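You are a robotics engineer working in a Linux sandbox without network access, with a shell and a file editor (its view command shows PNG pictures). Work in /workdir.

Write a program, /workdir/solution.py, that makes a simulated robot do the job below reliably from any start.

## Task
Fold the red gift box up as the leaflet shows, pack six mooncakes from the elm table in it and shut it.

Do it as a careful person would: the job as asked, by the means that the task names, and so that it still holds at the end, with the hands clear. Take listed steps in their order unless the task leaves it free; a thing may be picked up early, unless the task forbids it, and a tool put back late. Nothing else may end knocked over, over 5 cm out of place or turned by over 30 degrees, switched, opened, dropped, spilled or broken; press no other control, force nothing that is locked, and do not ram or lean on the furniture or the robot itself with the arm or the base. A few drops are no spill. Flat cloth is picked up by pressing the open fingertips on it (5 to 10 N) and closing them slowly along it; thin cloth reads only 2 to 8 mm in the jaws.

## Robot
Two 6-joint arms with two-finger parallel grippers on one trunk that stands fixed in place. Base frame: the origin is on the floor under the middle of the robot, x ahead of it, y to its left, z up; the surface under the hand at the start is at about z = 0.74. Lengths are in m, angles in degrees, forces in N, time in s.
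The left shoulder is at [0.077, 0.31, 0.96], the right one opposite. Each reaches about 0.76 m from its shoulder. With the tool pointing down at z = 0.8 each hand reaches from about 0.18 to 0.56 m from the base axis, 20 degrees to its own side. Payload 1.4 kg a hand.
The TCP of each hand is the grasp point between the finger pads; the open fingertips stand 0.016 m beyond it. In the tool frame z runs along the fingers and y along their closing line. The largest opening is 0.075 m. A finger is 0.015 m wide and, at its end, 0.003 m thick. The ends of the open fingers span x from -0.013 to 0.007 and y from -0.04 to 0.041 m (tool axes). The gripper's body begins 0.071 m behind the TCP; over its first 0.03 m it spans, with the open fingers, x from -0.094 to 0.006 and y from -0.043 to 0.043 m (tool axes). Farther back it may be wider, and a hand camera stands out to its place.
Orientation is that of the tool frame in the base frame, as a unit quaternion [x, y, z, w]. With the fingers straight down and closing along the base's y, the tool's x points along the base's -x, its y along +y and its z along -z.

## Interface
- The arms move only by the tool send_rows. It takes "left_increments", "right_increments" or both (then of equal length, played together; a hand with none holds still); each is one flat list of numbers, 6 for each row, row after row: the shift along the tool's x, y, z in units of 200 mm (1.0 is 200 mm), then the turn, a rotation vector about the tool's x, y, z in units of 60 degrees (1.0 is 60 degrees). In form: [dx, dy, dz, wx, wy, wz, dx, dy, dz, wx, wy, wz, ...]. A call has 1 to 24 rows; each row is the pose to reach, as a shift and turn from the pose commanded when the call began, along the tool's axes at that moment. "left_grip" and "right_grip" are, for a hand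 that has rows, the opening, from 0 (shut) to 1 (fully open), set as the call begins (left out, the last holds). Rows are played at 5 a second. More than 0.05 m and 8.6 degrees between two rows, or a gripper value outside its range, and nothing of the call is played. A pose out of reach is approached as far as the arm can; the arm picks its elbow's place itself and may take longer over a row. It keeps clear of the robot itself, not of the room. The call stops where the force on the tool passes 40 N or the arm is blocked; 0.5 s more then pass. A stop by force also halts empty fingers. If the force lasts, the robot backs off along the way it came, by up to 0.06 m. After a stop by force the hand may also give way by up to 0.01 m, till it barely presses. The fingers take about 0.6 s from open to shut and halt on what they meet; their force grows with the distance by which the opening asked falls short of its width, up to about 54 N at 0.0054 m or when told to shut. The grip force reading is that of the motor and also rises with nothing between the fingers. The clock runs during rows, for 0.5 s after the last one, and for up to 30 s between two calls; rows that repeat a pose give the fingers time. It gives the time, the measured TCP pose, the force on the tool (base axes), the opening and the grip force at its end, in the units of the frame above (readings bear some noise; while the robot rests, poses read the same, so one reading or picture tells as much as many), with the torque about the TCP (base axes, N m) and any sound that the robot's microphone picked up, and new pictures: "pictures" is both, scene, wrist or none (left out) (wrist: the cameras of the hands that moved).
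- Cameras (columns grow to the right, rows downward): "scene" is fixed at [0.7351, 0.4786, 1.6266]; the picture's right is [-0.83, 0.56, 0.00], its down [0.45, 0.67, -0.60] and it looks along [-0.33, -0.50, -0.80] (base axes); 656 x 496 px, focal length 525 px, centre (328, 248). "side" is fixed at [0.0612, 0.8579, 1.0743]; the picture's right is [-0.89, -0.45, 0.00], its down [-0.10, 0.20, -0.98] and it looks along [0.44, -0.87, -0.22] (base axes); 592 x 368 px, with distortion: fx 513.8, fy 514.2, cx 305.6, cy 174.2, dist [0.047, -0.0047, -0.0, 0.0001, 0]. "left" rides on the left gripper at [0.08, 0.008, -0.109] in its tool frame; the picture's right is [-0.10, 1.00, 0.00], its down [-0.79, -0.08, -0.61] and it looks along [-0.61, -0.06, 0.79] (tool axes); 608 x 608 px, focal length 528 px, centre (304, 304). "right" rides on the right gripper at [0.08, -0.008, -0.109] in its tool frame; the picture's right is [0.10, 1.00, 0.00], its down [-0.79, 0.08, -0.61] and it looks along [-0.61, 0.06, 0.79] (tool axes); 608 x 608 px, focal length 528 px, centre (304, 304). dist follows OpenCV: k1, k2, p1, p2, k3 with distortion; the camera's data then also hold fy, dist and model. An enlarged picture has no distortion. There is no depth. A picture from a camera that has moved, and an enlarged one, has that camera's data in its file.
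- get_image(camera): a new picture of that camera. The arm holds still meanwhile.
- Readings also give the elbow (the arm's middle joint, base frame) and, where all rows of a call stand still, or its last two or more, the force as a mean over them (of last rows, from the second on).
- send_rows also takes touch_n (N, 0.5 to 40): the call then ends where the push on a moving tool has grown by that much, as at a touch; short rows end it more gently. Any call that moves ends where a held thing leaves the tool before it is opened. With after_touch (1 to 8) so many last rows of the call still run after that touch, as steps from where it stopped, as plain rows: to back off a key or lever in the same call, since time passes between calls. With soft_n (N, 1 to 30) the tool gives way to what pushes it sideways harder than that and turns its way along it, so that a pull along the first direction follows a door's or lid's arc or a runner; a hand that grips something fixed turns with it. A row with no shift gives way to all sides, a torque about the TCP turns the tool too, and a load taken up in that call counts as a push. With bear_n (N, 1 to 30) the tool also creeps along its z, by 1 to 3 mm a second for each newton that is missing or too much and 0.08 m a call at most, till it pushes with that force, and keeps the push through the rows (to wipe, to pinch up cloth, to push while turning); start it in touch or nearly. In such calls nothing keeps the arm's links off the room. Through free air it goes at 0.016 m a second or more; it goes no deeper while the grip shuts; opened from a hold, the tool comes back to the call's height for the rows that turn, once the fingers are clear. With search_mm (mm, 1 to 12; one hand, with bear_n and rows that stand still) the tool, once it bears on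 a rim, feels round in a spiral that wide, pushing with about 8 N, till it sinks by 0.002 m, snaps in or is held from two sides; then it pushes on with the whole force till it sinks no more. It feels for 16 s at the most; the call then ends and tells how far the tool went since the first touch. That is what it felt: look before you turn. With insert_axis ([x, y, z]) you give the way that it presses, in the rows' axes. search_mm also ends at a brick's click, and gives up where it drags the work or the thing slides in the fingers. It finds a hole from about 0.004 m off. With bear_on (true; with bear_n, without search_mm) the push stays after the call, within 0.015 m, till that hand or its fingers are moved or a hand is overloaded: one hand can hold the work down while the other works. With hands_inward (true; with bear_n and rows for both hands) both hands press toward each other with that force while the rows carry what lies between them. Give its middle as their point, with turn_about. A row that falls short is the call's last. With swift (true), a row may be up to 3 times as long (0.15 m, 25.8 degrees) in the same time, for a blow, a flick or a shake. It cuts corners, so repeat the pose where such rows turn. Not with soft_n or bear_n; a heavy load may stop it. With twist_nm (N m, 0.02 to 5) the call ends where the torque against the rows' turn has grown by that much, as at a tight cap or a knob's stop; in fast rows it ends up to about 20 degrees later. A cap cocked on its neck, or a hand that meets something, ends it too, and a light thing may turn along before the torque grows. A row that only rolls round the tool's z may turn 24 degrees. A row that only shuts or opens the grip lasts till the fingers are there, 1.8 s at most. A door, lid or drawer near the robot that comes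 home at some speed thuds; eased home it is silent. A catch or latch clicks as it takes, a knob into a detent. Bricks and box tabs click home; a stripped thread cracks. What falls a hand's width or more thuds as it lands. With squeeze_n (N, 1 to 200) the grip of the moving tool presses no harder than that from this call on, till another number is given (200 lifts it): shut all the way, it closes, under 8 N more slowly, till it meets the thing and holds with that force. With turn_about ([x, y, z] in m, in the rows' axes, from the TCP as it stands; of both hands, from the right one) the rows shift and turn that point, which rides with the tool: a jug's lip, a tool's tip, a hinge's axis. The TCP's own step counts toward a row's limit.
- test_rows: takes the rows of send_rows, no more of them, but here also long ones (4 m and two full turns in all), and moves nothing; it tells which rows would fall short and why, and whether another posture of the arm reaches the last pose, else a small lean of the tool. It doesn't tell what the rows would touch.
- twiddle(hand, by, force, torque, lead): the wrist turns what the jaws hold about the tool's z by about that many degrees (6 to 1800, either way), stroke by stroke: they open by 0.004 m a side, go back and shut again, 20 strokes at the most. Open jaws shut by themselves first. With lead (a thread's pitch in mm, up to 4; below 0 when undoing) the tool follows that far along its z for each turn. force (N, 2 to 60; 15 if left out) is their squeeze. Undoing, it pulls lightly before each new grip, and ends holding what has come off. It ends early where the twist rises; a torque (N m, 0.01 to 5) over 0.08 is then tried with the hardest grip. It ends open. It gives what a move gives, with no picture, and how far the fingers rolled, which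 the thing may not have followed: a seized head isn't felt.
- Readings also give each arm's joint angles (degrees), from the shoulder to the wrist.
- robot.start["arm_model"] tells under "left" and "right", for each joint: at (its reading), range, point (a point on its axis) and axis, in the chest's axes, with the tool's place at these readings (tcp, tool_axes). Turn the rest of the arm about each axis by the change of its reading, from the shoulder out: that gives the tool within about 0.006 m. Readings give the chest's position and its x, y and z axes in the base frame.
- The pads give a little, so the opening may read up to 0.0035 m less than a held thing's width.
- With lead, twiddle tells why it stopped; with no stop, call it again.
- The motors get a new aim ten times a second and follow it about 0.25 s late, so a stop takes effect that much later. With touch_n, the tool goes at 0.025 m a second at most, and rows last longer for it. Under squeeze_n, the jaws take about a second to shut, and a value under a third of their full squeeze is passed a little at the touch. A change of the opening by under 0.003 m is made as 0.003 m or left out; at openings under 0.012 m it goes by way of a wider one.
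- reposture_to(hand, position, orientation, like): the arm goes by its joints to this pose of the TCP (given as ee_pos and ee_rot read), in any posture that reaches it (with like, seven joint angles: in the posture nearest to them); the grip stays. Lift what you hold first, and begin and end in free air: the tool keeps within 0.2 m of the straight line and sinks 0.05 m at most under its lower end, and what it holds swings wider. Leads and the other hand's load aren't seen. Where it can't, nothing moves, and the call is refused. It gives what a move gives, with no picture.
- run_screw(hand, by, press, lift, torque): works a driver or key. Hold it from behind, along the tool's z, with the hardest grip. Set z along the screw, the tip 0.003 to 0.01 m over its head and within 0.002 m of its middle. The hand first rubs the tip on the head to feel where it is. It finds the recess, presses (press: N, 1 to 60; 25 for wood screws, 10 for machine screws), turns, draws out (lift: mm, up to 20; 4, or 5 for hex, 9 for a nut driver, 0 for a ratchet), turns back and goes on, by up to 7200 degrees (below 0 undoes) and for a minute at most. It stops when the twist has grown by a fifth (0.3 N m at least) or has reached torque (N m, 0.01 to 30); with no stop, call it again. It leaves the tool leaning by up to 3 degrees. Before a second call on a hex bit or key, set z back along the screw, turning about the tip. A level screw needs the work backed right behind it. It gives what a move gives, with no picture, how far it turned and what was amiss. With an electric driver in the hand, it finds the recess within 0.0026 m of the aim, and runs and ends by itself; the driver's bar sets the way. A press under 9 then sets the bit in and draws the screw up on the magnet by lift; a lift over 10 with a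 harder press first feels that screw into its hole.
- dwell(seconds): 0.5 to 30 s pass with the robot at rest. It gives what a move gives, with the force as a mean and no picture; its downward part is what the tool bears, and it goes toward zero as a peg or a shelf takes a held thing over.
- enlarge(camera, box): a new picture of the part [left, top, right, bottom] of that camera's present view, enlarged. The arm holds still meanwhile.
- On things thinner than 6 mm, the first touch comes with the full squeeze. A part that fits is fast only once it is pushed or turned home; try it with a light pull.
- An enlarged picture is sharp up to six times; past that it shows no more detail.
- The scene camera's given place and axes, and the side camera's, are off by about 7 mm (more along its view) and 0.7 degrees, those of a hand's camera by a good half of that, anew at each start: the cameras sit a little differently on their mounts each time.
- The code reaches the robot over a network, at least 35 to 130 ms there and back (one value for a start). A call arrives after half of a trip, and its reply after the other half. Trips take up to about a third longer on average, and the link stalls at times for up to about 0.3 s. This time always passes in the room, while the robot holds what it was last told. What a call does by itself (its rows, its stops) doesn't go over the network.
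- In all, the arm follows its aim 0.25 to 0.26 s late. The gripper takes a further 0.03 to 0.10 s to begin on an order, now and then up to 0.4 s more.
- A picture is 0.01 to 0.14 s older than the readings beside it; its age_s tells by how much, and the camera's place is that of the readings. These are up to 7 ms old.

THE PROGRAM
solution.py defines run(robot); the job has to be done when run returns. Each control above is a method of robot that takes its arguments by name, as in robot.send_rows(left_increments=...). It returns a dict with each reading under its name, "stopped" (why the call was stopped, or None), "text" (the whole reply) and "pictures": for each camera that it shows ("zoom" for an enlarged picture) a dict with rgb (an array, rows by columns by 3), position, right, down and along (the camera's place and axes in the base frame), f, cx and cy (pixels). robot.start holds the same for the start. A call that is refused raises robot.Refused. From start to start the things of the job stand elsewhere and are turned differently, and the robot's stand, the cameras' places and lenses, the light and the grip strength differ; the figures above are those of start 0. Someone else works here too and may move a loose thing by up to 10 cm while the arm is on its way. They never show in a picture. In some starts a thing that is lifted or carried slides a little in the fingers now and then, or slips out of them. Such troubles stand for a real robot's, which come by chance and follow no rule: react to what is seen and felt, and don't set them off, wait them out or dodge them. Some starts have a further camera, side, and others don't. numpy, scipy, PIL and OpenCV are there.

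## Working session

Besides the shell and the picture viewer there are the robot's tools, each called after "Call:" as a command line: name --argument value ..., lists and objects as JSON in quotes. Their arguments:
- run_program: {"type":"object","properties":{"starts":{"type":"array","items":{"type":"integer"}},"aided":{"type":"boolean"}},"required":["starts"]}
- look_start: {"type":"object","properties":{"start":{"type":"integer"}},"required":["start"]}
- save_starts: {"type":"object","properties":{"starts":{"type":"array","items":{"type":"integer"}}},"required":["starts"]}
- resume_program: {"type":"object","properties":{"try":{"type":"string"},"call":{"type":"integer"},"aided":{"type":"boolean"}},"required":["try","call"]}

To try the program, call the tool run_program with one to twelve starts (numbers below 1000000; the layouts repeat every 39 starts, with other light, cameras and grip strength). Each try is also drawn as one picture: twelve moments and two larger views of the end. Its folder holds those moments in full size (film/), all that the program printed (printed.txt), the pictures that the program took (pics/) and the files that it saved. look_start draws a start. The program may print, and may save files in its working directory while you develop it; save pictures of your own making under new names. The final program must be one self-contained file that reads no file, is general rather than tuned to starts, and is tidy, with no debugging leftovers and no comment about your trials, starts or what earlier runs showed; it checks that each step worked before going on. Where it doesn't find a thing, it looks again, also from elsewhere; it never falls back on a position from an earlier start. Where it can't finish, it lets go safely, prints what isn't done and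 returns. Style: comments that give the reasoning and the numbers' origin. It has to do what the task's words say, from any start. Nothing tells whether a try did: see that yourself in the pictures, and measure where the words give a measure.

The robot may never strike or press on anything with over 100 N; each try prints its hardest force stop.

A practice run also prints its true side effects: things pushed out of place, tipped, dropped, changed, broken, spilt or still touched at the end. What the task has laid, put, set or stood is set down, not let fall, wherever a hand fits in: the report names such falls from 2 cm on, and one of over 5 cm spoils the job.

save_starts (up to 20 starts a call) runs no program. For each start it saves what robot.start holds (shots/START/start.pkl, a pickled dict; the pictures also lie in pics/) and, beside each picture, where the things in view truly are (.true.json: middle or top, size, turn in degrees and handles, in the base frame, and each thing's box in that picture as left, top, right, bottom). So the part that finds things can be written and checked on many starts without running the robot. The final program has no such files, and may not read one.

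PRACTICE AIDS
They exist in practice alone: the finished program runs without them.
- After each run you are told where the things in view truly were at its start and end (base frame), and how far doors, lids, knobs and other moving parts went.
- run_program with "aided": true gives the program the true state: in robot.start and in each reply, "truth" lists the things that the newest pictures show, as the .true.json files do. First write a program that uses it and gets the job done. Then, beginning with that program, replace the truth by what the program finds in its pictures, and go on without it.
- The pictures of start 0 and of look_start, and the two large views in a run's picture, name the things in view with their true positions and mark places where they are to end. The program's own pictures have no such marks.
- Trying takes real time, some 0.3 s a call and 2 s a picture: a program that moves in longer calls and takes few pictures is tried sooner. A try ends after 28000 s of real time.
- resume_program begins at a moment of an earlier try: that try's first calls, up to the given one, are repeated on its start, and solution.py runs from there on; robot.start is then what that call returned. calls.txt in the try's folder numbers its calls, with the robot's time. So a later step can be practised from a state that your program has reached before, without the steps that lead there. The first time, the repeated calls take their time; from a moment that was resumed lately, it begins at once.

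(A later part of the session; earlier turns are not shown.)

```bash
cd /workdir; cat src/1_math.py src/2_carton.py src/3_body.py
```

```text
"""Fold the red gift box as its leaflet shows, pack six mooncakes in it and shut it.

The cameras track a model of the carton (its pose and all its creases). The program looks, picks
the first step of the leaflet that isn't done, does it and looks again, so a step that failed or
came undone is simply done anew. Lengths are in m, angles in degrees and forces in N, unless a
name or a comment says otherwise.
"""
import copy
import functools
import itertools

import cv2
import numpy as np
from scipy import ndimage
from scipy.spatial.distance import cdist
from scipy.spatial.transform import Rotation

X, Y, Z = np.eye(3)
NONE = np.zeros(3)
MM = 0.001
SIDES = ("left", "right")
TABLE = 0.74


class Trouble(Exception):
    """A step can't go on as planned."""


# ------------------------------------------------------------------------------------------------
# Geometry. Poses are 4 x 4 matrices; most helpers also take whole arrays of them.

def length(v):
    return np.sqrt((np.asarray(v) ** 2).sum(-1))


def unit(v):
    return np.asarray(v, float) / np.maximum(length(v), 1e-12)[..., None]


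def cross(a, b):
    a, b = np.asarray(a), np.asarray(b)
    return a[..., [1, 2, 0]] * b[..., [2, 0, 1]] - a[..., [2, 0, 1]] * b[..., [1, 2, 0]]


def pose(rotation=np.eye(3), position=NONE):
    T = np.zeros(np.broadcast_shapes(np.shape(rotation)[:-2], np.shape(position)[:-1]) + (4, 4))
    T[..., :3, :3], T[..., :3, 3], T[..., 3, 3] = rotation, position, 1
    return T


def shift(position):
    return pose(position=position)


def rotate(T, vectors):
    return (T[..., :3, :3] @ np.asarray(vectors, float)[..., None])[..., 0]


def apply(T, points):
    """Each pose moves the point that broadcasting pairs it with."""
    if T.ndim == 2:
        return np.asarray(points, float) @ T[:3, :3].T + T[:3, 3]
    return rotate(T, points) + T[..., :3, 3]


def spread(T, points):
    """Each pose moves all the points."""
    return points @ T[..., :3, :3].swapaxes(-1, -2) + T[..., None, :3, 3]


def inverse(T):
    back = T[..., :3, :3].swapaxes(-1, -2)
    return pose(back, -rotate(back, T[..., :3, 3]))


def hinge(point, axis):
    """The generator of turns about a line."""
    A = np.zeros((4, 4))
    A[:3, :3] = cross(np.eye(3), unit(axis))
    A[:3, 3] = -A[:3, :3] @ point
    return A


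def spin(A, degrees):
    """Rodrigues' formula for a generator."""
    angle = np.radians(degrees)[..., None, None]
    return np.eye(A.shape[-1]) + np.sin(angle) * A + (1 - np.cos(angle)) * (A @ A)


def turn(axis, degrees):
    return spin(cross(np.eye(3), unit(axis)), degrees)


def nudge(six):
    """A small motion: a shift and a rotation vector in radians."""
    return pose(turn(six[3:], np.degrees(length(six[3:]))), six[:3])


def rotvec(T):
    return Rotation.from_matrix(T[..., :3, :3]).as_rotvec()


def on_table(x, y, yaw):
    return pose(turn(Z, yaw), np.stack(np.broadcast_arrays(x, y, TABLE), -1))


def yaw_of(T):
    return np.degrees(np.arctan2(T[..., 1, 0], T[..., 0, 0]))


def blend(A, B, share):
    """Part of the way between two poses on the table."""
    return on_table(*(A[..., k, 3] + share * (B[..., k, 3] - A[..., k, 3]) for k in (0, 1)),
                    yaw_of(A) + share * yaw_of(inverse(A) @ B))


def heading(azimuth, tilt=90):
    """A direction by its azimuth and its tilt from straight down."""
    a, t = np.radians([azimuth, tilt])
    return np.array([np.cos(a) * np.sin(t), np.sin(a) * np.sin(t), -np.cos(t)])


def aim(along, camera_side):
    """Tool axes with the fingers along a direction and the tool's x (the camera) toward a side."""
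    z = unit(along)
    x = unit(camera_side - z * np.dot(camera_side, z))
    return np.column_stack([x, cross(z, x), z])


def angle_about(a, b, axis):
    return np.degrees(np.arctan2(cross(a, b) @ axis, (a * b).sum(-1) - (a @ axis) * (b @ axis)))


def grid(*ranges):
    return np.array(list(itertools.product(*ranges)), float)


class Chain:
    """The six joints of an arm, from robot.start["arm_model"], whose third entry never moves."""

    USED = [0, 1, 3, 4, 5, 6]

    def __init__(self, model, chest):
        self.at, self.range, point, axis = (np.array(model[key])[self.USED]
                                            for key in ("at", "range", "point", "axis"))
        self.point, self.axis = p, a = apply(chest, point), unit(rotate(chest, axis))
        self.hinges = [hinge(*line) for line in zip(p, a)]
        self.tool = chest @ pose(Rotation.from_matrix(np.transpose(model["tool_axes"])).as_matrix(), model["tcp"])
        # The last two axes meet in the wrist point, which makes the inverse a closed form.
        self.wrist = p[5] + a[5] * np.dot(p[4] - p[5], a[5])
        self.wrist_in_tool = apply(inverse(self.tool), self.wrist)

    def forward(self, q):
        """The tool's pose, and a point on each joint's axis with its direction."""
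        steps = [spin(A, q[..., j] - self.at[j]) for j, A in enumerate(self.hinges)]
        frames = np.stack(list(itertools.accumulate(steps, np.matmul)), -3)
        return frames[..., 5, :, :] @ self.tool, apply(frames, self.point), rotate(frames, self.axis)

    def joints(self, T):
        """Joint angles (elbow up) for a tool pose; NaN beyond the arm's length."""
        p, a, n = self.point, self.axis, self.axis[1]
        pan = angle_about(self.wrist - p[0], apply(T, self.wrist_in_tool) - p[0], a[0])
        T = spin(self.hinges[0], -pan) @ T
        pitch = angle_about(self.wrist - p[3], T[..., :3, 2], n)
        reach = apply(T, self.wrist_in_tool) - turn(n, pitch) @ (self.wrist - p[3]) - p[1]
        upper, fore = p[2] - p[1], p[3] - p[2]
        lu, lf, d = (length(cross(v, n)) for v in (upper, fore, reach))
        bend = (d * d - lu * lu - lf * lf) / (2 * lu * lf)
        elbow = np.degrees(np.arccos(np.where(abs(bend) <= 1, bend, np.nan))) - angle_about(upper, fore, n)
        shoulder = angle_about(upper + turn(n, elbow) @ fore, reach, n)
        R = turn(n, -pitch) @ T[..., :3, :3]
        lean = angle_about(self.tool[:3, 2], R[..., 2], a[4])
        roll = angle_about(self.tool[:3, 0], rotate(turn(a[4], -lean), R[..., 0]), a[5])
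        q = np.stack([pan, shoulder, elbow * np.sign(a[2] @ n),
                      (pitch - shoulder - elbow) * np.sign(a[3] @ n), lean, roll], -1)
        middle = self.range.mean(1)
        return (self.at + q - middle + 180) % 360 - 180 + middle

    def weight_torques(self, q):
        """What each joint carries (N m), for link masses that are usual in so light an arm."""
        T, p, a = self.forward(q)
        centres = np.concatenate([(p[..., 1:4, :] + p[..., 2:5, :]) / 2,
                                  spread(T, np.array([self.wrist_in_tool, [-0.044, 0, -0.09]]))], -2)
        weights = -9.81 * np.outer([1.5, 1.0, 0.5, 0.4, 0.75], Z)
        moments = (cross(centres[..., None, :, :] - p[..., None, :], weights) * a[..., None, :]).sum(-1)
        return np.triu(moments, -1).sum(-1)


# ------------------------------------------------------------------------------------------------
# The carton. Box frame: the origin is on the table under the middle of the floor panel, y points
# to the lid, z up; +x is the "near" side. The outlines are the die line in mm, measured on
# pictures of the flat blank. Creases lie in the card's middle plane.

CARD = 2.7 * MM
NEAR, FAR = 1, -1
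CAKE_RADIUS, CAKE_HEIGHT = 24 * MM, 26 * MM


def die_line():
    """name: (parent, point on the crease, axis that folds the panel up, outline anticlockwise)."""
    def mirrored(*half):
        return list(half) + [(-x, y) for x, y in half[::-1]]

    panels = {
        "floor": (None, (0, 0), X, mirrored((96.4, -74.1), (96.4, 74.2))),
        "front": ("floor", (0, -74.1), -X, mirrored((97.9, -115.2), (97.9, -74.1))),
        "rim": ("front", (0, -115.2), -X, mirrored((94.1, -121.9), (94.1, -115.2))),
        "inner": ("rim", (0, -121.9), -X, mirrored((90.9, -162), (94.1, -121.9))),
        "back": ("floor", (0, 74.2), X, mirrored((96.4, 74.2), (96.4, 115.2))),
        "lid": ("back", (0, 115.2), X, mirrored((92.5, 115.2), (92.5, 253.1))),
        "flap": ("lid", (0, 253.1), X, mirrored((87, 253.1), (75.5, 285.6))),
    }
    halves = {
        "side": ("floor", (96.4, 0), -Y, [(96.4, -70.7), (137.5, -70.7), (137.5, 70.7), (96.4, 70.7)]),
        "front ear": ("side", (118, -70.7), -X,
                      [(100, -70.7), (100, -124.8), (125.7, -124.8), (135.6, -104.8), (135.6, -70.7)]),
        "back ear": ("side", (118, 70.7), X,
                     [(100, 70.7), (135.6, 70.7), (135.6, 98.9), (125.6, 118.8), (100, 118.8)]),
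        "wing": ("lid", (92.2, 184), -Y, [(92.2, 121.1), (96.9, 122.1), (101.9, 124.4), (110.7, 132.9),
                                          (117.9, 143.5), (125, 157.4), (125, 233.5), (92.2, 245.9)]),
    }
    for (name, (parent, (x, y), axis, outline)), s in itertools.product(halves.items(), (NEAR, FAR)):
        panels[name, s] = ((parent, s) if parent in halves else parent, (s * x, y), axis * [1, s, 1],
                           [(s * a, b) for a, b in outline[::s]])
    return {name: (parent, np.array([x * MM, y * MM, CARD / 2]), axis, np.array(outline) * MM)
            for name, (parent, (x, y), axis, outline) in panels.items()}


def lineage(name):
    """The creases between a panel and the floor, its own first."""
    return [] if name == "floor" else [name] + lineage(PANELS[name][0])


def borders(outline):
    """The corners of an outline, each with the step to the next and that edge's outward normal."""
    steps = np.roll(outline, -1, 0) - outline
    return outline, steps, unit(steps[:, ::-1] * [1, -1])


def half_planes(outline):
    """An outline as eight half planes (normal x, normal y, offset)."""
    corners, _, normals = borders(outline)
    return np.resize(np.column_stack([normals, (normals * corners).sum(1)]), (8, 3))


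PANELS = die_line()
NAMES = list(PANELS)
CREASES = NAMES[1:]
HINGES = {name: hinge(*PANELS[name][1:3]) for name in CREASES}
HALF_PLANES = np.array([half_planes(panel[3]) for panel in PANELS.values()])
CARRIES = np.array([[crease in lineage(name) for name in NAMES] for crease in CREASES])


def fold(angles):
    """Each panel's motion from its place in the flat blank, for the creases' angles in their order."""
    motions = np.zeros(angles.shape[:-1] + (len(NAMES), 4, 4)) + np.eye(4)
    for k, name in enumerate(CREASES):
        parent = motions[..., NAMES.index(PANELS[name][0]), :, :]
        motions[..., k + 1, :, :] = parent @ spin(HINGES[name], angles[..., k])
    return motions


def motion_of(name, folds):
    return functools.reduce(np.matmul, [spin(HINGES[c], folds.get(c, 0.0)) for c in lineage(name)[::-1]])


def on_panel(name, along, out, up=0.0):
    """A point of the flat blank by its place along a crease, out from it and over the card's middle."""
    _, point, axis, _ = PANELS[name]
    return point + along * axis + out * cross(Z, axis) + up * Z


def beside(local):
    """How far points lie outside the outlines; the points are given in each panel's own frame."""
    planes = HALF_PLANES.astype(local.dtype)
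    return (planes[..., :2] @ local[..., :2].swapaxes(-1, -2) - planes[..., 2:]).max(-2)


def panel_rims(spacing=5 * MM):
    """Points round each panel: place, outward normal, panel number, and whether the card is cut there."""
    rows = [(*(corner + share * step), *normal, number)
            for number, panel in enumerate(PANELS.values()) for corner, step, normal in zip(*borders(panel[3]))
            for count in [int(length(step) / spacing)] for share in (np.arange(count) + 0.5) / max(count, 1)]
    rows = np.array(rows)
    at, out = (np.column_stack([rows[:, k:k + 2], 0 * rows[:, 0]]) for k in (0, 2))
    # The two tabs stand 2.9 mm proud of the inner wall's free edge.
    at[(at[:, 1] < -161 * MM) & (abs(abs(at[:, 0]) - 53 * MM) < 17 * MM), 1] -= 2.9 * MM
    cut = beside(np.tile(at + 1.5 * MM * out, (len(NAMES), 1, 1))).min(0) > 0
    return at + CARD / 2 * Z, out, rows[:, 4].astype(int), cut


RIM_AT, RIM_OUT, RIM_PANEL, RIM_CUT = panel_rims()


# ------------------------------------------------------------------------------------------------
# The robot's shape as balls (x, y, z, radius), for choosing poses that touch nothing and for
# masking the arms in pictures. The sizes are the task's, filled in from pictures of the gripper.

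TIP = shift(16 * MM * Z)                          # the fingertips' middle in the tool frame
JAWS = 75 * MM
STIFFNESS = np.array([80, 80, 80, 10, 10, 10.0])  # N m per radian that a joint lags its command


def finger_balls():
    """One finger in the tip frame, its inner face at y = 0: a wedge that widens away from the camera."""
    balls = []
    for back in (2, 7, 13, 20, 28, 37, 47, 58, 70):
        radius = np.interp(back, [0, 26, 70], [1.5, 3.8, 11])
        heel = np.interp(back, [0, 46, 61, 70], [-6, -40, -55, -88]) + radius
        count = 2 + int((6 - radius - heel) / (radius + 5))
        balls += [(x, radius, -back, radius) for x in np.linspace(6 - radius, heel, count)]
    return np.array(balls) * MM


FINGER = finger_balls()
HAND = np.vstack([FINGER, FINGER * [1, -1, 1, 1],
                  MM * grid((-80, -56, -32, -8), (-30, -10, 10, 30), [-96], [15]),  # the palm
                  MM * grid([-44], [0], (-125, -150, -180), [32]),                  # its motor
                  MM * np.array([(10, 0, -160, 12), (36, 0, -152, 12), (62, 0, -144, 12),
                                 (90, 0, -136, 22)])])                              # the camera
JAW_OF = np.repeat([1, -1, 0], [len(FINGER), len(FINGER), len(HAND) - 2 * len(FINGER)])
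FINGER_END = (JAW_OF != 0) & (HAND[:, 2] > -22 * MM)
ARM_RADII = np.array([0.032] * 3 + [0.04] * 9)
# Enough of a hand's and an arm's balls for a first choice among many poses.
COARSE = np.r_[0, 12, 20, 26, 31, 35, 36, 48, 56, 62, 67, 71, 72, 75, 84, 87:len(HAND) + len(ARM_RADII)]
RADII = np.r_[HAND[:, 3], ARM_RADII]


def hand_centres(T, width):
    return spread(T, HAND[:, :3] + np.multiply.outer(width, np.outer(JAW_OF / 2, Y)))


def body_centres(chain, q, width):
    """The hand, the wrist's motor, the forearm and the upper arm."""
    T, p, a = chain.forward(q)
    p, a, wrist = np.moveaxis(p, -2, 0), a[..., 4, :], apply(T, chain.wrist_in_tool)
    arm = ([wrist + 0.035 * a, wrist + 0.068 * a, (wrist + 0.05 * a + p[3]) / 2]
           + [p[3] + (p[2] - p[3]) * u for u in (0, 0.2, 0.4, 0.6, 0.8, 1)]
           + [p[2] + (p[1] - p[2]) * u for u in (0.25, 0.5, 0.75)])
    return np.concatenate([hand_centres(T @ TIP, width), np.stack(arm, -2)], -2)


def between(a, b):
    """The gap between two arms, each given by the centres of its balls in any number of poses."""
    a, b = (centres[..., COARSE, :].reshape(-1, 3) for centres in (a, b))
    return (cdist(a, b) - np.resize(RADII[COARSE], len(a))[:, None] - np.resize(RADII[COARSE], len(b))).min()


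def from_trunk(centres):
    """The distance from the beam and the arms' feet, as wide as the robot's own check takes them."""
    x, y, z = np.moveaxis(centres, -1, 0)
    beam = np.hypot(np.maximum(x - 0.162, 0), np.maximum(abs(z - 0.8165) - 0.0415, 0))
    feet = np.sqrt((x - 0.06) ** 2 + (abs(y) - 0.3) ** 2 + np.maximum(z - 0.96, 0) ** 2) - 0.07
    return np.minimum(beam, feet)


def from_panels(motions, centres):
    """The distance of each centre from each panel."""
    local = spread(inverse(motions), centres[..., None, :, :]).astype(np.float32)
    return np.hypot(np.maximum(beside(local), 0), np.maximum(abs(local[..., 2] - CARD / 2) - CARD / 2, 0))
```

```bash
cd /workdir; cat src/4_sight.py
```

```text
# ------------------------------------------------------------------------------------------------
# Pictures. Redness, log(R B / G^2), is about 0.8 on the card's faces in any light, and within 0.15
# of zero on wood, on grey things and on the card's cut edges. Warmth, log(R / B), is about 0.5 on
# wood, twice that on pastry, and about zero on the leaflet, the walls and the floor.

RED = 0.36
APEX = np.array([4.8, 2.0, 16.0]) * MM  # a shut finger's top as its camera sees it, in the tool frame
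DIRECTIONS = 12


def sample(image, pixels):
    """An image's values at any array of pixels; zero outside it."""
    where = np.moveaxis(pixels, -1, 0)[::-1]
    return ndimage.map_coordinates(image, where, order=1, output=np.float32)


class View:
    """A picture with its pinhole model. Camera poses have x to the right, y down and z along."""

    def __init__(self, picture, hands, name):
        self.rgb, self.f = picture["rgb"], picture["f"]
        self.hands = [copy.copy(hand) for hand in hands.values()]
        self.hand = next((hand for hand in self.hands if hand.side == name), None)
        # Pixel centres lie at whole numbers in the array, at halves in the camera's data.
        self.centre = np.array([picture["cx"], picture["cy"]]) - 0.5
        self.size = np.array(self.rgb.shape[1::-1])
        axes = np.column_stack([picture[key] for key in ("right", "down", "along")])
        self.given = pose(Rotation.from_matrix(axes).as_matrix(), picture["position"])
        self.mount = inverse(self.hand.read) @ self.given if self.hand else None
        r, g, b = np.log(cv2.GaussianBlur(self.rgb.astype(np.float32), (0, 0), 0.8) + 6).transpose(2, 0, 1)
        self.red, self.warm, self.bright = r + b - 2 * g, r - b, r
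        self.free = np.ones(self.red.shape, np.uint8)

    def pixels(self, local):
        return self.f * local[..., :2] / np.maximum(local[..., 2:], 1e-3) + self.centre

    def project(self, camera, points):
        return self.pixels(apply(inverse(camera), points))

    def mask(self, camera, centres, radii):
        """Rule out the part of the picture that these balls cover."""
        local = apply(inverse(camera), centres)
        for (u, v), point, radius in zip(self.pixels(local), local, radii):
            if point[2] > max(radius, 0.5 * length(point)):
                cv2.circle(self.free, (int(u), int(v)), int(self.f * radius * length(point) / point[2] ** 2), 0, -1)

    def edge_distances(self):
        """For each direction of passing from red to not red, how far away the nearest such edge is."""
        red = (self.red > RED).astype(np.uint8)
        red = cv2.morphologyEx(red, cv2.MORPH_OPEN, np.ones((2, 2), np.uint8), anchor=(0, 0))
        edge = (red > cv2.erode(red, np.ones((3, 3), np.uint8))) & (self.free > 0)
        dv, du = np.gradient(cv2.GaussianBlur(np.clip(self.red, 0, 2 * RED), (0, 0), 1.2))
        direction = np.arctan2(-dv[edge], -du[edge]) / (2 * np.pi) * DIRECTIONS
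        maps = []
        for k in range(DIRECTIONS):
            others = np.ones_like(red)
            others[edge] = abs((direction - k + DIRECTIONS / 2) % DIRECTIONS - DIRECTIONS / 2) > 1
            maps.append(cv2.distanceTransform(others, cv2.DIST_L2, 3))
        return np.array(maps)

    def trace(self, points, tangents):
        """Pixels, outward normals, foreshortening and pixels a metre of edge points in the camera's frame."""
        pixels = self.pixels(points)
        scale = self.f / np.maximum(points[..., 2], 1e-3)
        way = (self.pixels(points + MM * tangents) - pixels) / (MM * scale[..., None])
        inside = (abs(pixels - self.size / 2) < self.size / 2 - 4).all(-1) & (points[..., 2] > 0.05)
        pixels = np.where(inside[..., None], pixels, 0)
        u, v = np.moveaxis(np.rint(pixels).astype(int), -1, 0)
        return pixels, unit(way[..., ::-1] * [-1, 1]), length(way) * inside * self.free[v, u], scale

    def agreement(self, points, tangents, tolerance):
        """How well each edge point is borne out (0 to 1), and its weight."""
        pixels, normals, weight, scale = self.trace(points, tangents)
        u, v = np.moveaxis(np.rint(pixels).astype(int), -1, 0)
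        k = np.rint(np.arctan2(normals[..., 1], normals[..., 0]) / (2 * np.pi) * DIRECTIONS).astype(int)
        miss = (self.edge_distances[k % DIRECTIONS, v, u] / (tolerance * scale + 1)) ** 2
        return np.maximum(1 - miss, 0), weight


def finger_apex(brightness, guess):
    """The pixel of a dark fingertip's top near a guess; None where it isn't clear."""
    u, v = np.rint(guess).astype(int)
    left, top = u - 60, v - 70
    patch = cv2.resize(brightness[top:v + 70, left:u + 60], None, fx=4, fy=4)
    dark, bright = np.percentile(patch[-80:], 8), np.percentile(patch[:80], 25)
    if bright < 1.3 * dark + 8:
        return None
    finger = cv2.morphologyEx((patch < (dark + bright) / 2).astype(np.uint8), cv2.MORPH_OPEN, np.ones((13, 13)))
    _, labels, stats, _ = cv2.connectedComponentsWithStats(finger)
    rows, columns = np.nonzero(labels == 1 + stats[1:, cv2.CC_STAT_AREA].argmax())
    first = rows.min()
    cap = (rows >= first + 16) & (rows < first + 32)
    if first == 0 or not 24 < cap.sum() / 16 < 80:
        return None
    # The cap's area gives its top more finely than its first row does.
    height = np.count_nonzero(rows < first + 24) / (cap.sum() / 16)
    return np.array([left + (columns[cap].mean() + 0.5) / 4 - 0.5, top + (first + 24 - height) / 4 - 0.5])


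def card_edges(eye, motions, pick):
    """Where an eye sees red end, for one or more shapes of the carton (its panels' motions).

    That is the rim of a face that looks at the eye, where the cut edge shows beside it or where no
    card lies behind. Gives points on the blank, in space, their tangents, and which of them show.
    """
    eyes = apply(inverse(motions), eye)
    own, out = motions[..., RIM_PANEL[pick], :, :], RIM_OUT[pick]
    sight = unit(eyes[..., RIM_PANEL[pick], :] - RIM_AT[pick])
    face = np.sign(sight[..., 2:])
    flat = RIM_AT[pick] + face * CARD / 2 * Z
    points, tangents = apply(own, flat), rotate(own, face * cross(Z, out))
    past = points + 2.5 * MM * unit(cross(tangents, eye - points))
    rays = (spread(inverse(motions), past[..., None, :, :]) - eyes[..., None, :]).astype(np.float32)
    share = (CARD / 2 - eyes[..., None, 2]).astype(np.float32) / (rays[..., 2] + 1e-9)
    hit = (beside(eyes[..., None, :].astype(np.float32) + share[..., None] * rays) < 0.5 * MM) & (share > 0)
    hit &= np.arange(len(NAMES))[:, None] != RIM_PANEL[pick]
    striped = RIM_CUT[pick] & ((sight * out).sum(-1) > 0.45)
    hidden = (hit & (share < 1)).any(-2) | (abs(sight[..., 2]) < 0.1)
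    return flat, points, tangents, ~hidden & (striped | ~hit.any(-2))


def hunt(score, guess, middle, span, count):
    """The best point of a range, by evenly spread tries that close in on the best finds."""
    pattern = 2 * (np.outer(np.arange(count), [0.6180340, 0.4142136, 0.7320508][:len(guess)]) % 1) - 1
    best = np.array([middle], float)
    for share, tolerance, tries in ((1, 0.012, count), (0.2, 0.006, count // 2), (0.06, 0.003, count // 3)):
        points = np.vstack([guess, best, np.resize(best, (tries, len(guess))) + share * pattern[:tries] * span])
        best = points[np.argsort(-score(points, tolerance))[:6]]
    return best[0]


class Belief:
    """One Gaussian over the arms' errors, the cameras' mounts, the box's pose and its creases (in radians)."""

    # Creases that are sought together, and the angles that they can have.
    GROUPS = ([{("side", s): (-5, 110)} for s in (NEAR, FAR)]
              + [{(ear, s): (-35, 115)} for ear in ("front ear", "back ear") for s in (NEAR, FAR)]
              + [{"front": (-5, 95), "rim": (-5, 100), "inner": (-10, 115)}, {"back": (-5, 95), "lid": (-15, 100)}]
              + [{("wing", s): (-20, 115)} for s in (NEAR, FAR)] + [{"flap": (-20, 115)}])

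    def __init__(self):
        # The task gives the cameras' errors; a joint's zero, sag and play add up to its 2 to 6 degrees.
        spreads = {"scene": [0.008, 0.008, 0.015, 0.012, 0.012, 0.012],
                   "box": [0.1, 0.1, 0.0003, 0.002, 0.002, 0.5], "folds": [0.004] * len(CREASES)}
        for side in SIDES:
            spreads[side, "zero"] = np.radians([1.0, 0.7, 0.7, 2.5, 2.5, 3.5])
            spreads[side, "sag"] = np.radians([0, 0.04, 0.05, 0.15, 0.15, 0])
            spreads[side, "play"] = np.radians([0.15, 0.2, 0.15, 0.2, 0.25, 0.25])
            spreads[side, "base"] = [0.005, 0.005, 0.002, 0.004, 0.006, 0]
            spreads[side, "mount"] = [0.004, 0.004, 0.008, 0.007, 0.007, 0.007]
        ends = np.cumsum([len(v) for v in spreads.values()])
        self.part = {key: np.arange(end - len(v), end) for (key, v), end in zip(spreads.items(), ends)}
        self.spread = np.concatenate(list(spreads.values())) + 1e-7
        self.x, self.P = np.zeros(ends[-1]), np.diag(self.spread ** 2)
        self["box"] = [0.45, 0, TABLE, 0, 0, np.pi]
        for side in SIDES:
            self[side, "sag"] = np.radians([0, 0.04, 0.05, 0.12, 0.1, 0])

    def __getitem__(self, key):
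        return self.x[self.part[key]]

    def __setitem__(self, key, value):
        self.x[self.part[key]] = value

    def renew(self, key, value):
        """Forget all about these unknowns but that they are near a value."""
        index = self.part[key]
        self.x[index] = value
        self.P[index, :] = self.P[:, index] = 0
        self.P[index, index] = self.spread[index] ** 2

    def loosen(self, way, angle):
        """The box may have moved by so much, and its creases by so many degrees."""
        index = np.r_[self.part["box"][[0, 1, 5]], self.part["folds"]]
        self.P[index, index] += np.square([way, way, way / 0.15] + [np.radians(angle)] * len(CREASES))

    @property
    def box(self):
        x, y, z, pitch, roll, yaw = self["box"]
        return nudge(np.array([x, y, z, pitch, roll, 0])) @ pose(turn(Z, np.degrees(yaw)))

    @box.setter
    def box(self, B):
        self["box"] = [*B[:2, 3], TABLE, 0, 0, np.radians(yaw_of(B))]

    @property
    def folds(self):
        return dict(zip(CREASES, np.degrees(self["folds"])))

    def expect(self, folds):
        self["folds"] = np.radians(list({**self.folds, **folds}.values()))

    def motions(self):
        return self.box @ fold(np.degrees(self["folds"]))

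    def joint_errors(self, hand, q):
        """True minus read joint angles."""
        side = hand.side
        return np.degrees(self[side, "zero"] + self[side, "play"] + self[side, "sag"] * hand.chain.weight_torques(q))

    def camera(self, view):
        """A picture's true camera pose, and as twists (v, w) how each unknown moves it."""
        twists = np.zeros((len(self.x), 6))
        if view.hand:
            side, chain, q = view.hand.side, view.hand.chain, view.hand.q
            key = side, "mount"
            T, p, a = chain.forward(q + self.joint_errors(view.hand, q))
            T = nudge(self[side, "base"]) @ T @ view.mount @ nudge(self[key])
            twists[self.part[side, "base"]] = np.eye(6)
            for name, gain in (("zero", 1), ("play", 1), ("sag", chain.weight_torques(q)[:, None])):
                twists[self.part[side, name]] = gain * np.hstack([cross(p, a), a])
        else:
            key, T = "scene", view.given @ nudge(self["scene"])
        axes = T[:3, :3].T
        twists[self.part[key]] = np.block([[axes, 0 * axes], [cross(T[:3, 3], axes), axes]])
        return T, twists

    def admit(self, view):
        """Mask the arms out of a new picture. A hand's camera has moved, so its play is new."""
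        if view.hand:
            self.renew((view.hand.side, "play"), 0)
        camera = self.camera(view)[0]
        for hand in view.hands:
            centres = body_centres(hand.chain, hand.q + self.joint_errors(hand, hand.q), hand.width)
            centres = apply(nudge(self[hand.side, "base"]), centres)
            if hand is view.hand:
                count = 2 * len(FINGER)
                view.mask(camera, centres[:count], RADII[:count] + 4 * MM)
                view.free[int(view.project(view.mount, [0.012, 0, -0.045])[1]):] = 0  # the palm
            else:
                view.mask(camera, centres, RADII + 14 * MM)
        return view

    def solve(self, measure, prior, rounds):
        """Gauss-Newton from the present mean; measure() gives weighted residuals and slopes."""
        scale = np.outer(self.spread, self.spread)
        information = np.linalg.inv(self.P / scale)
        for _ in range(rounds):
            r, J = measure()
            J = J * self.spread
            H = information + J.T @ J
            self.x = self.x - self.spread * np.linalg.solve(H, J.T @ r + information @ ((self.x - prior) / self.spread))
        return np.linalg.inv(H) * scale

    def see_fingertips(self, views):
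        """Tie a hand's camera to its open fingers, which stand out in the mean of several pictures."""
        view, brightness = views[0], np.mean([np.exp(view.bright) for view in views], 0)
        key = view.hand.side, "mount"
        tips = np.array([APEX * [1, s, 1] + s * view.hand.width / 2 * Y for s in (1, -1)])
        found = [finger_apex(brightness, p) for p in view.project(view.mount, tips)]
        if found[0] is None or found[1] is None:
            return False

        def residuals(six):
            return (view.project(view.mount @ nudge(six), tips) - found).ravel() / 0.6

        def measure():
            r, J = residuals(self[key]), np.zeros((4, len(self.x)))
            J[:, self.part[key]] = np.transpose([residuals(self[key] + 1e-6 * e) - r for e in np.eye(6)]) / 1e-6
            return r, J

        prior = self.x.copy()
        P = self.solve(measure, prior, 3)
        fits = abs(residuals(self[key])).max() < 2.5
        self.x, self.P = (self.x, P) if fits else (prior, self.P)
        return fits

    def slopes(self, view, flat, panels, normals):
        """Pixels of points of the blank, and how each unknown moves them along image normals."""
        camera, twists = self.camera(view)
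        motions = self.motions()
        points = apply(motions[panels], flat)
        local = apply(inverse(camera), points)
        pull = np.hstack([normals, -(normals * local[:, :2]).sum(1, keepdims=True) / local[:, 2:]])
        pull = (pull * view.f / local[:, 2:]) @ camera[:3, :3].T
        wrench = np.hstack([pull, cross(points, pull)])
        J = -wrench @ twists.T
        J[:, self.part["box"]] = np.hstack([pull, cross(points - self.box[:3, 3], pull)])
        axes = rotate(motions[1:], [PANELS[name][2] for name in CREASES])
        pivots = apply(motions[1:], [PANELS[name][1] for name in CREASES])
        J[:, self.part["folds"]] = wrench @ np.hstack([cross(pivots, axes), axes]).T * CARRIES[:, panels].T
        return view.pixels(local), J

    def refine(self, views, reaches=(0.005, 0.003, 0.002), first=None):
        """Fit all unknowns to the edges nearest to the expected ones (as if the box stood at `first`)."""
        prior = self.x.copy()
        for reach in reaches:
            motions = self.motions() if first is None else first @ inverse(self.box) @ self.motions()
            first, matches = None, []
            for view in views:
                camera = self.camera(view)[0]
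                flat, points, tangents, shown = card_edges(camera[:3, 3], motions, slice(None))
                pixels, normals, weight, scale = view.trace(apply(inverse(camera), points), tangents @ camera[:3, :3])
                use = np.flatnonzero(shown & (weight > 0.3))
                steps = np.outer(reach * scale[use] + 1, np.linspace(-1, 1, 25))
                line = pixels[use, None] + steps[..., None] * normals[use, None]
                over, free = sample(view.red, line) - RED, sample(view.free, line) > 0.99
                a, b = over[:, :-1], over[:, 1:]
                offsets = steps[:, :-1] + np.diff(steps) * a / np.maximum(a - b, 1e-6)
                offsets = np.where((a > 0) & (b <= 0) & free[:, :-1] & free[:, 1:], offsets, np.inf)
                offset = offsets[np.arange(len(use)), abs(offsets).argmin(1)]
                use, offset = use[np.isfinite(offset)], offset[np.isfinite(offset)]
                matches.append((view, flat[use], RIM_PANEL[use], normals[use],
                                pixels[use] + offset[:, None] * normals[use], scale[use]))

            def measure():
                rows = []
                for view, flat, panels, normals, found, scale in matches:
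                    pixels, J = self.slopes(view, flat, panels, normals)
                    r = ((pixels - found) * normals).sum(1)
                    # Neighbouring points err alike, so each counts for little; far-off ones for less.
                    noise = (1 + 0.4 * reach * scale) * np.sqrt(1 + (r / (0.3 + 0.3 * reach * scale)) ** 2)
                    rows.append(np.column_stack([r, J]) / noise[:, None])
                rows = np.vstack(rows)
                return rows[:, 0], rows[:, 1:]

            P = self.solve(measure, prior, 3)
        self.P = P

    def support(self, views, tolerance=0.003):
        """For each panel, the number of its edge points that are seen and that should be."""
        seen, due = np.zeros((2, len(NAMES)))
        for view in views:
            camera = self.camera(view)[0]
            _, points, tangents, shown = card_edges(camera[:3, 3], self.motions(), slice(None))
            value, weight = view.agreement(apply(inverse(camera), points), tangents @ camera[:3, :3], tolerance)
            seen += np.bincount(RIM_PANEL, shown * weight * value, len(NAMES))
            due += np.bincount(RIM_PANEL, shown * weight, len(NAMES))
        return seen, due

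    def seek_box(self, views, way, angle, count):
        """The best pose for the box as it is folded, up to so far from the expected one."""
        sets = []
        for view in views:
            camera = self.camera(view)[0]
            _, points, tangents, shown = card_edges(camera[:3, 3], self.motions(), slice(None, None, 2))
            sets.append((view, inverse(camera), apply(inverse(self.box), points[shown]), tangents[shown] @ self.box[:3, :3]))
        guess = np.array([*self.box[:2, 3], yaw_of(self.box)])

        def score(tries, tolerance):
            total = -0.02 * length((tries - guess) / [0.001, 0.001, 0.4]) * (way < 0.05)
            for (view, back, points, tangents), part in itertools.product(sets, range(0, len(tries), 1000)):
                T = back @ on_table(*tries[part:part + 1000].T)
                value, weight = view.agreement(spread(T, points), tangents @ T[:, :3, :3].swapaxes(1, 2),
                                               tolerance * np.clip(way / 0.06, 0.7, 1.7))
                total[part:part + 1000] += ((value - 0.25) * weight).sum(1)
            return total

        return on_table(*hunt(score, guess, guess, [way, way, angle], count))

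    def discover(self, views):
        """Find the flat blank, in whichever picture shows it best and however it is turned."""
        finds = []
        for view, yaw in itertools.product(views, (180, 240, 120, 0, 60, 300)):
            self.box = on_table(0.45, 0.0, yaw)
            self.box = self.seek_box([view], 0.2, 32, 3000)
            seen, due = (n.sum() for n in self.support([view], 0.006))
            finds.append((seen / (due + 40), self.box))
            if finds[-1][0] > 0.7:
                break
        share, self.box = max(finds, key=lambda find: find[0])
        return share

    def seek_folds(self, views, group):
        """The best angles for a group of creases; it takes some evidence to leave the expected ones."""
        which = [CREASES.index(name) for name in group]
        pick = np.flatnonzero(CARRIES[which].any(0)[RIM_PANEL])[::2 if len(which) > 1 else 1]
        angles, cameras = np.degrees(self["folds"]), [self.camera(view)[0] for view in views]

        def score(tries, tolerance):
            shapes = np.tile(angles, (len(tries), 1))
            shapes[:, which] = tries
            motions, total = self.box @ fold(shapes), -np.minimum(length(tries - angles[which]), 30) / 15
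            for view, camera in zip(views, cameras):
                _, points, tangents, shown = card_edges(camera[:3, 3], motions, pick)
                value, weight = view.agreement(apply(inverse(camera), points), tangents @ camera[:3, :3],
                                               tolerance * (0.5 if len(which) == 1 else 1))
                total += ((value - 0.4) * weight * shown).sum(1)
            return total

        limits = np.array(list(group.values()))
        best = hunt(score, angles[which], limits.mean(1), np.ptp(limits, axis=1) / 2, 40 if len(which) == 1 else 300)
        self.expect(dict(zip(group, best)))

    def follow(self, views):
        """Find the box and its creases again; gives the share of its edges that the pictures bear out."""
        best = None
        expected = self.x.copy(), self.P.copy()
        for way, angle, count in ((0.02, 8, 600), (0.13, 40, 8000)):
            self.x, self.P = (a.copy() for a in expected)
            self.box = self.seek_box(views, way, angle, count)
            for _ in range(2):
                for group in self.GROUPS:
                    seen, due = (n[[NAMES.index(name) for name in group]] for n in self.support(views))
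                    if np.any(seen < 0.75 * due - 1) or due.sum() < 8:
                        self.seek_folds(views, group)
                before = self.x.copy()
                self.P = expected[1].copy()
                self.loosen(0.02, 6)
                self.refine(views)
                if abs(self.x - before)[self.part["box"][:2]].max() < 0.002:
                    break
            seen, due = self.support(views)
            share = seen.sum() / (due.sum() + 10)
            if best is None or share > best[0]:
                best = share, self.x, self.P
            if share > 0.55:
                break
        share, self.x, self.P = best
        return share

    def adjust(self, view, way):
        """Learn from one picture whose camera may be off by so much; gives edge points seen and due."""
        before = self.x.copy(), self.P.copy()
        self.refine([view], (0.008, 0.004, 0.003, 0.002), self.seek_box([view], way, way * 200, int(way * 50000)))
        seen, due = (n.sum() for n in self.support([view]))
        if seen < 0.62 * due:
            self.x, self.P = before
        return seen, due


# ------------------------------------------------------------------------------------------------
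# The table from above: pictures are laid onto a level grid of cells.

CELL = 2 * MM
CELLS = np.stack(np.meshgrid(np.arange(0.1, 0.8, CELL), np.arange(-0.64, 0.52, CELL), indexing="ij"), -1)


def from_above(belief, view, height):
    """For each cell at a height: whether the picture shows it, its warmth over the wood's, and its redness."""
    pixels = view.project(belief.camera(view)[0], np.dstack([CELLS, np.full(CELLS.shape[:2], height)]))
    pixels = np.clip(pixels, -9, 9999).astype(np.float32)
    free, warm, red = (cv2.remap(image, pixels, None, cv2.INTER_LINEAR) for image in (view.free, view.warm, view.red))
    wood = view.warm[(view.red < 0.05) & (view.warm > 0.25) & (view.free > 0)]
    return free > 0, warm - (np.median(wood) if len(wood) > 500 else 0.55), red


def disc_mean(image, radius):
    reach = np.arange(-int(radius / CELL), int(radius / CELL) + 1) * CELL
    disc = (np.hypot(*np.meshgrid(reach, reach)) <= radius).astype(np.float32)
    return cv2.filter2D(image.astype(np.float32), -1, disc / disc.sum())


def find_cakes(belief, view):
    """Round patches of a cake's size that are warmer than the wood and whose warmth varies with the pattern."""
    free, warm, red = from_above(belief, view, TABLE + CAKE_HEIGHT / 2)
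    pastry = free & (warm > 0.17) & (red < RED)
    inner, outer = disc_mean(pastry, 22 * MM), disc_mean(pastry, 44 * MM)
    mottled = disc_mean(abs(warm - cv2.GaussianBlur(warm, (0, 0), 3)) * pastry, 22 * MM)
    likeness = cv2.GaussianBlur(inner - 0.5 * outer, (0, 0), 1)
    peaks = ((likeness == ndimage.maximum_filter(likeness, 17)) & (inner > 0.72) & (inner - outer > 0.25)
             & (mottled > 0.045) & (disc_mean(free, 28 * MM) > 0.95))
    cakes, points = [], CELLS[pastry]
    for cake in CELLS[peaks]:
        # Seen aslant a cake is an oblong, whose middle is the cake's at half its height.
        for _ in range(3):
            cake = points[length(points - cake) < 32 * MM].mean(0)
        if all(length(cake - other) > 35 * MM for other in cakes):
            cakes.append(cake)
    return cakes


class Room:
    """The table's near edge, its right end (a wall stands there), the leaflet's foot, and the cakes."""

    def __init__(self):
        self.edge, self.end, self.leaflet, self.cakes = 0.15, -0.43, [], np.zeros((0, 2))

    def survey(self, belief, views):
        """Nothing makes a cell look like the table but the table, so one picture's word is enough."""
        seen = table = np.zeros(CELLS.shape[:2], bool)
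        for view in views:
            free, warm, _ = from_above(belief, view, TABLE)
            seen, table = seen | free, table | (free & (warm > -0.25))
        (x, y), (box_x, box_y) = np.moveaxis(CELLS, -1, 0), belief.box[:2, 3]

        def border(values, where, start):
            """Coming from a start on the table, the last value at which the table shows."""
            lines = np.unique(values[where & (values <= start)])[::-1]
            shown = np.array([table[line].sum() > 0.5 * seen[line].sum() > 5
                              for line in (where & (values == value) for value in lines[::3])])
            return lines[::3][np.flatnonzero(ndimage.binary_opening(shown, np.ones(4)))[-1]]

        self.edge = border(x, abs(y - box_y) < 0.25, box_x)
        self.end = min(border(y, abs(x - self.edge - 0.15) < 0.12, box_y), self.end)
        standing = seen & ~table & (x > self.edge + 0.25) & (y > self.end + 0.04)
        self.leaflet = CELLS[disc_mean(standing, 14 * MM) > 0.9]
        return seen, table
```

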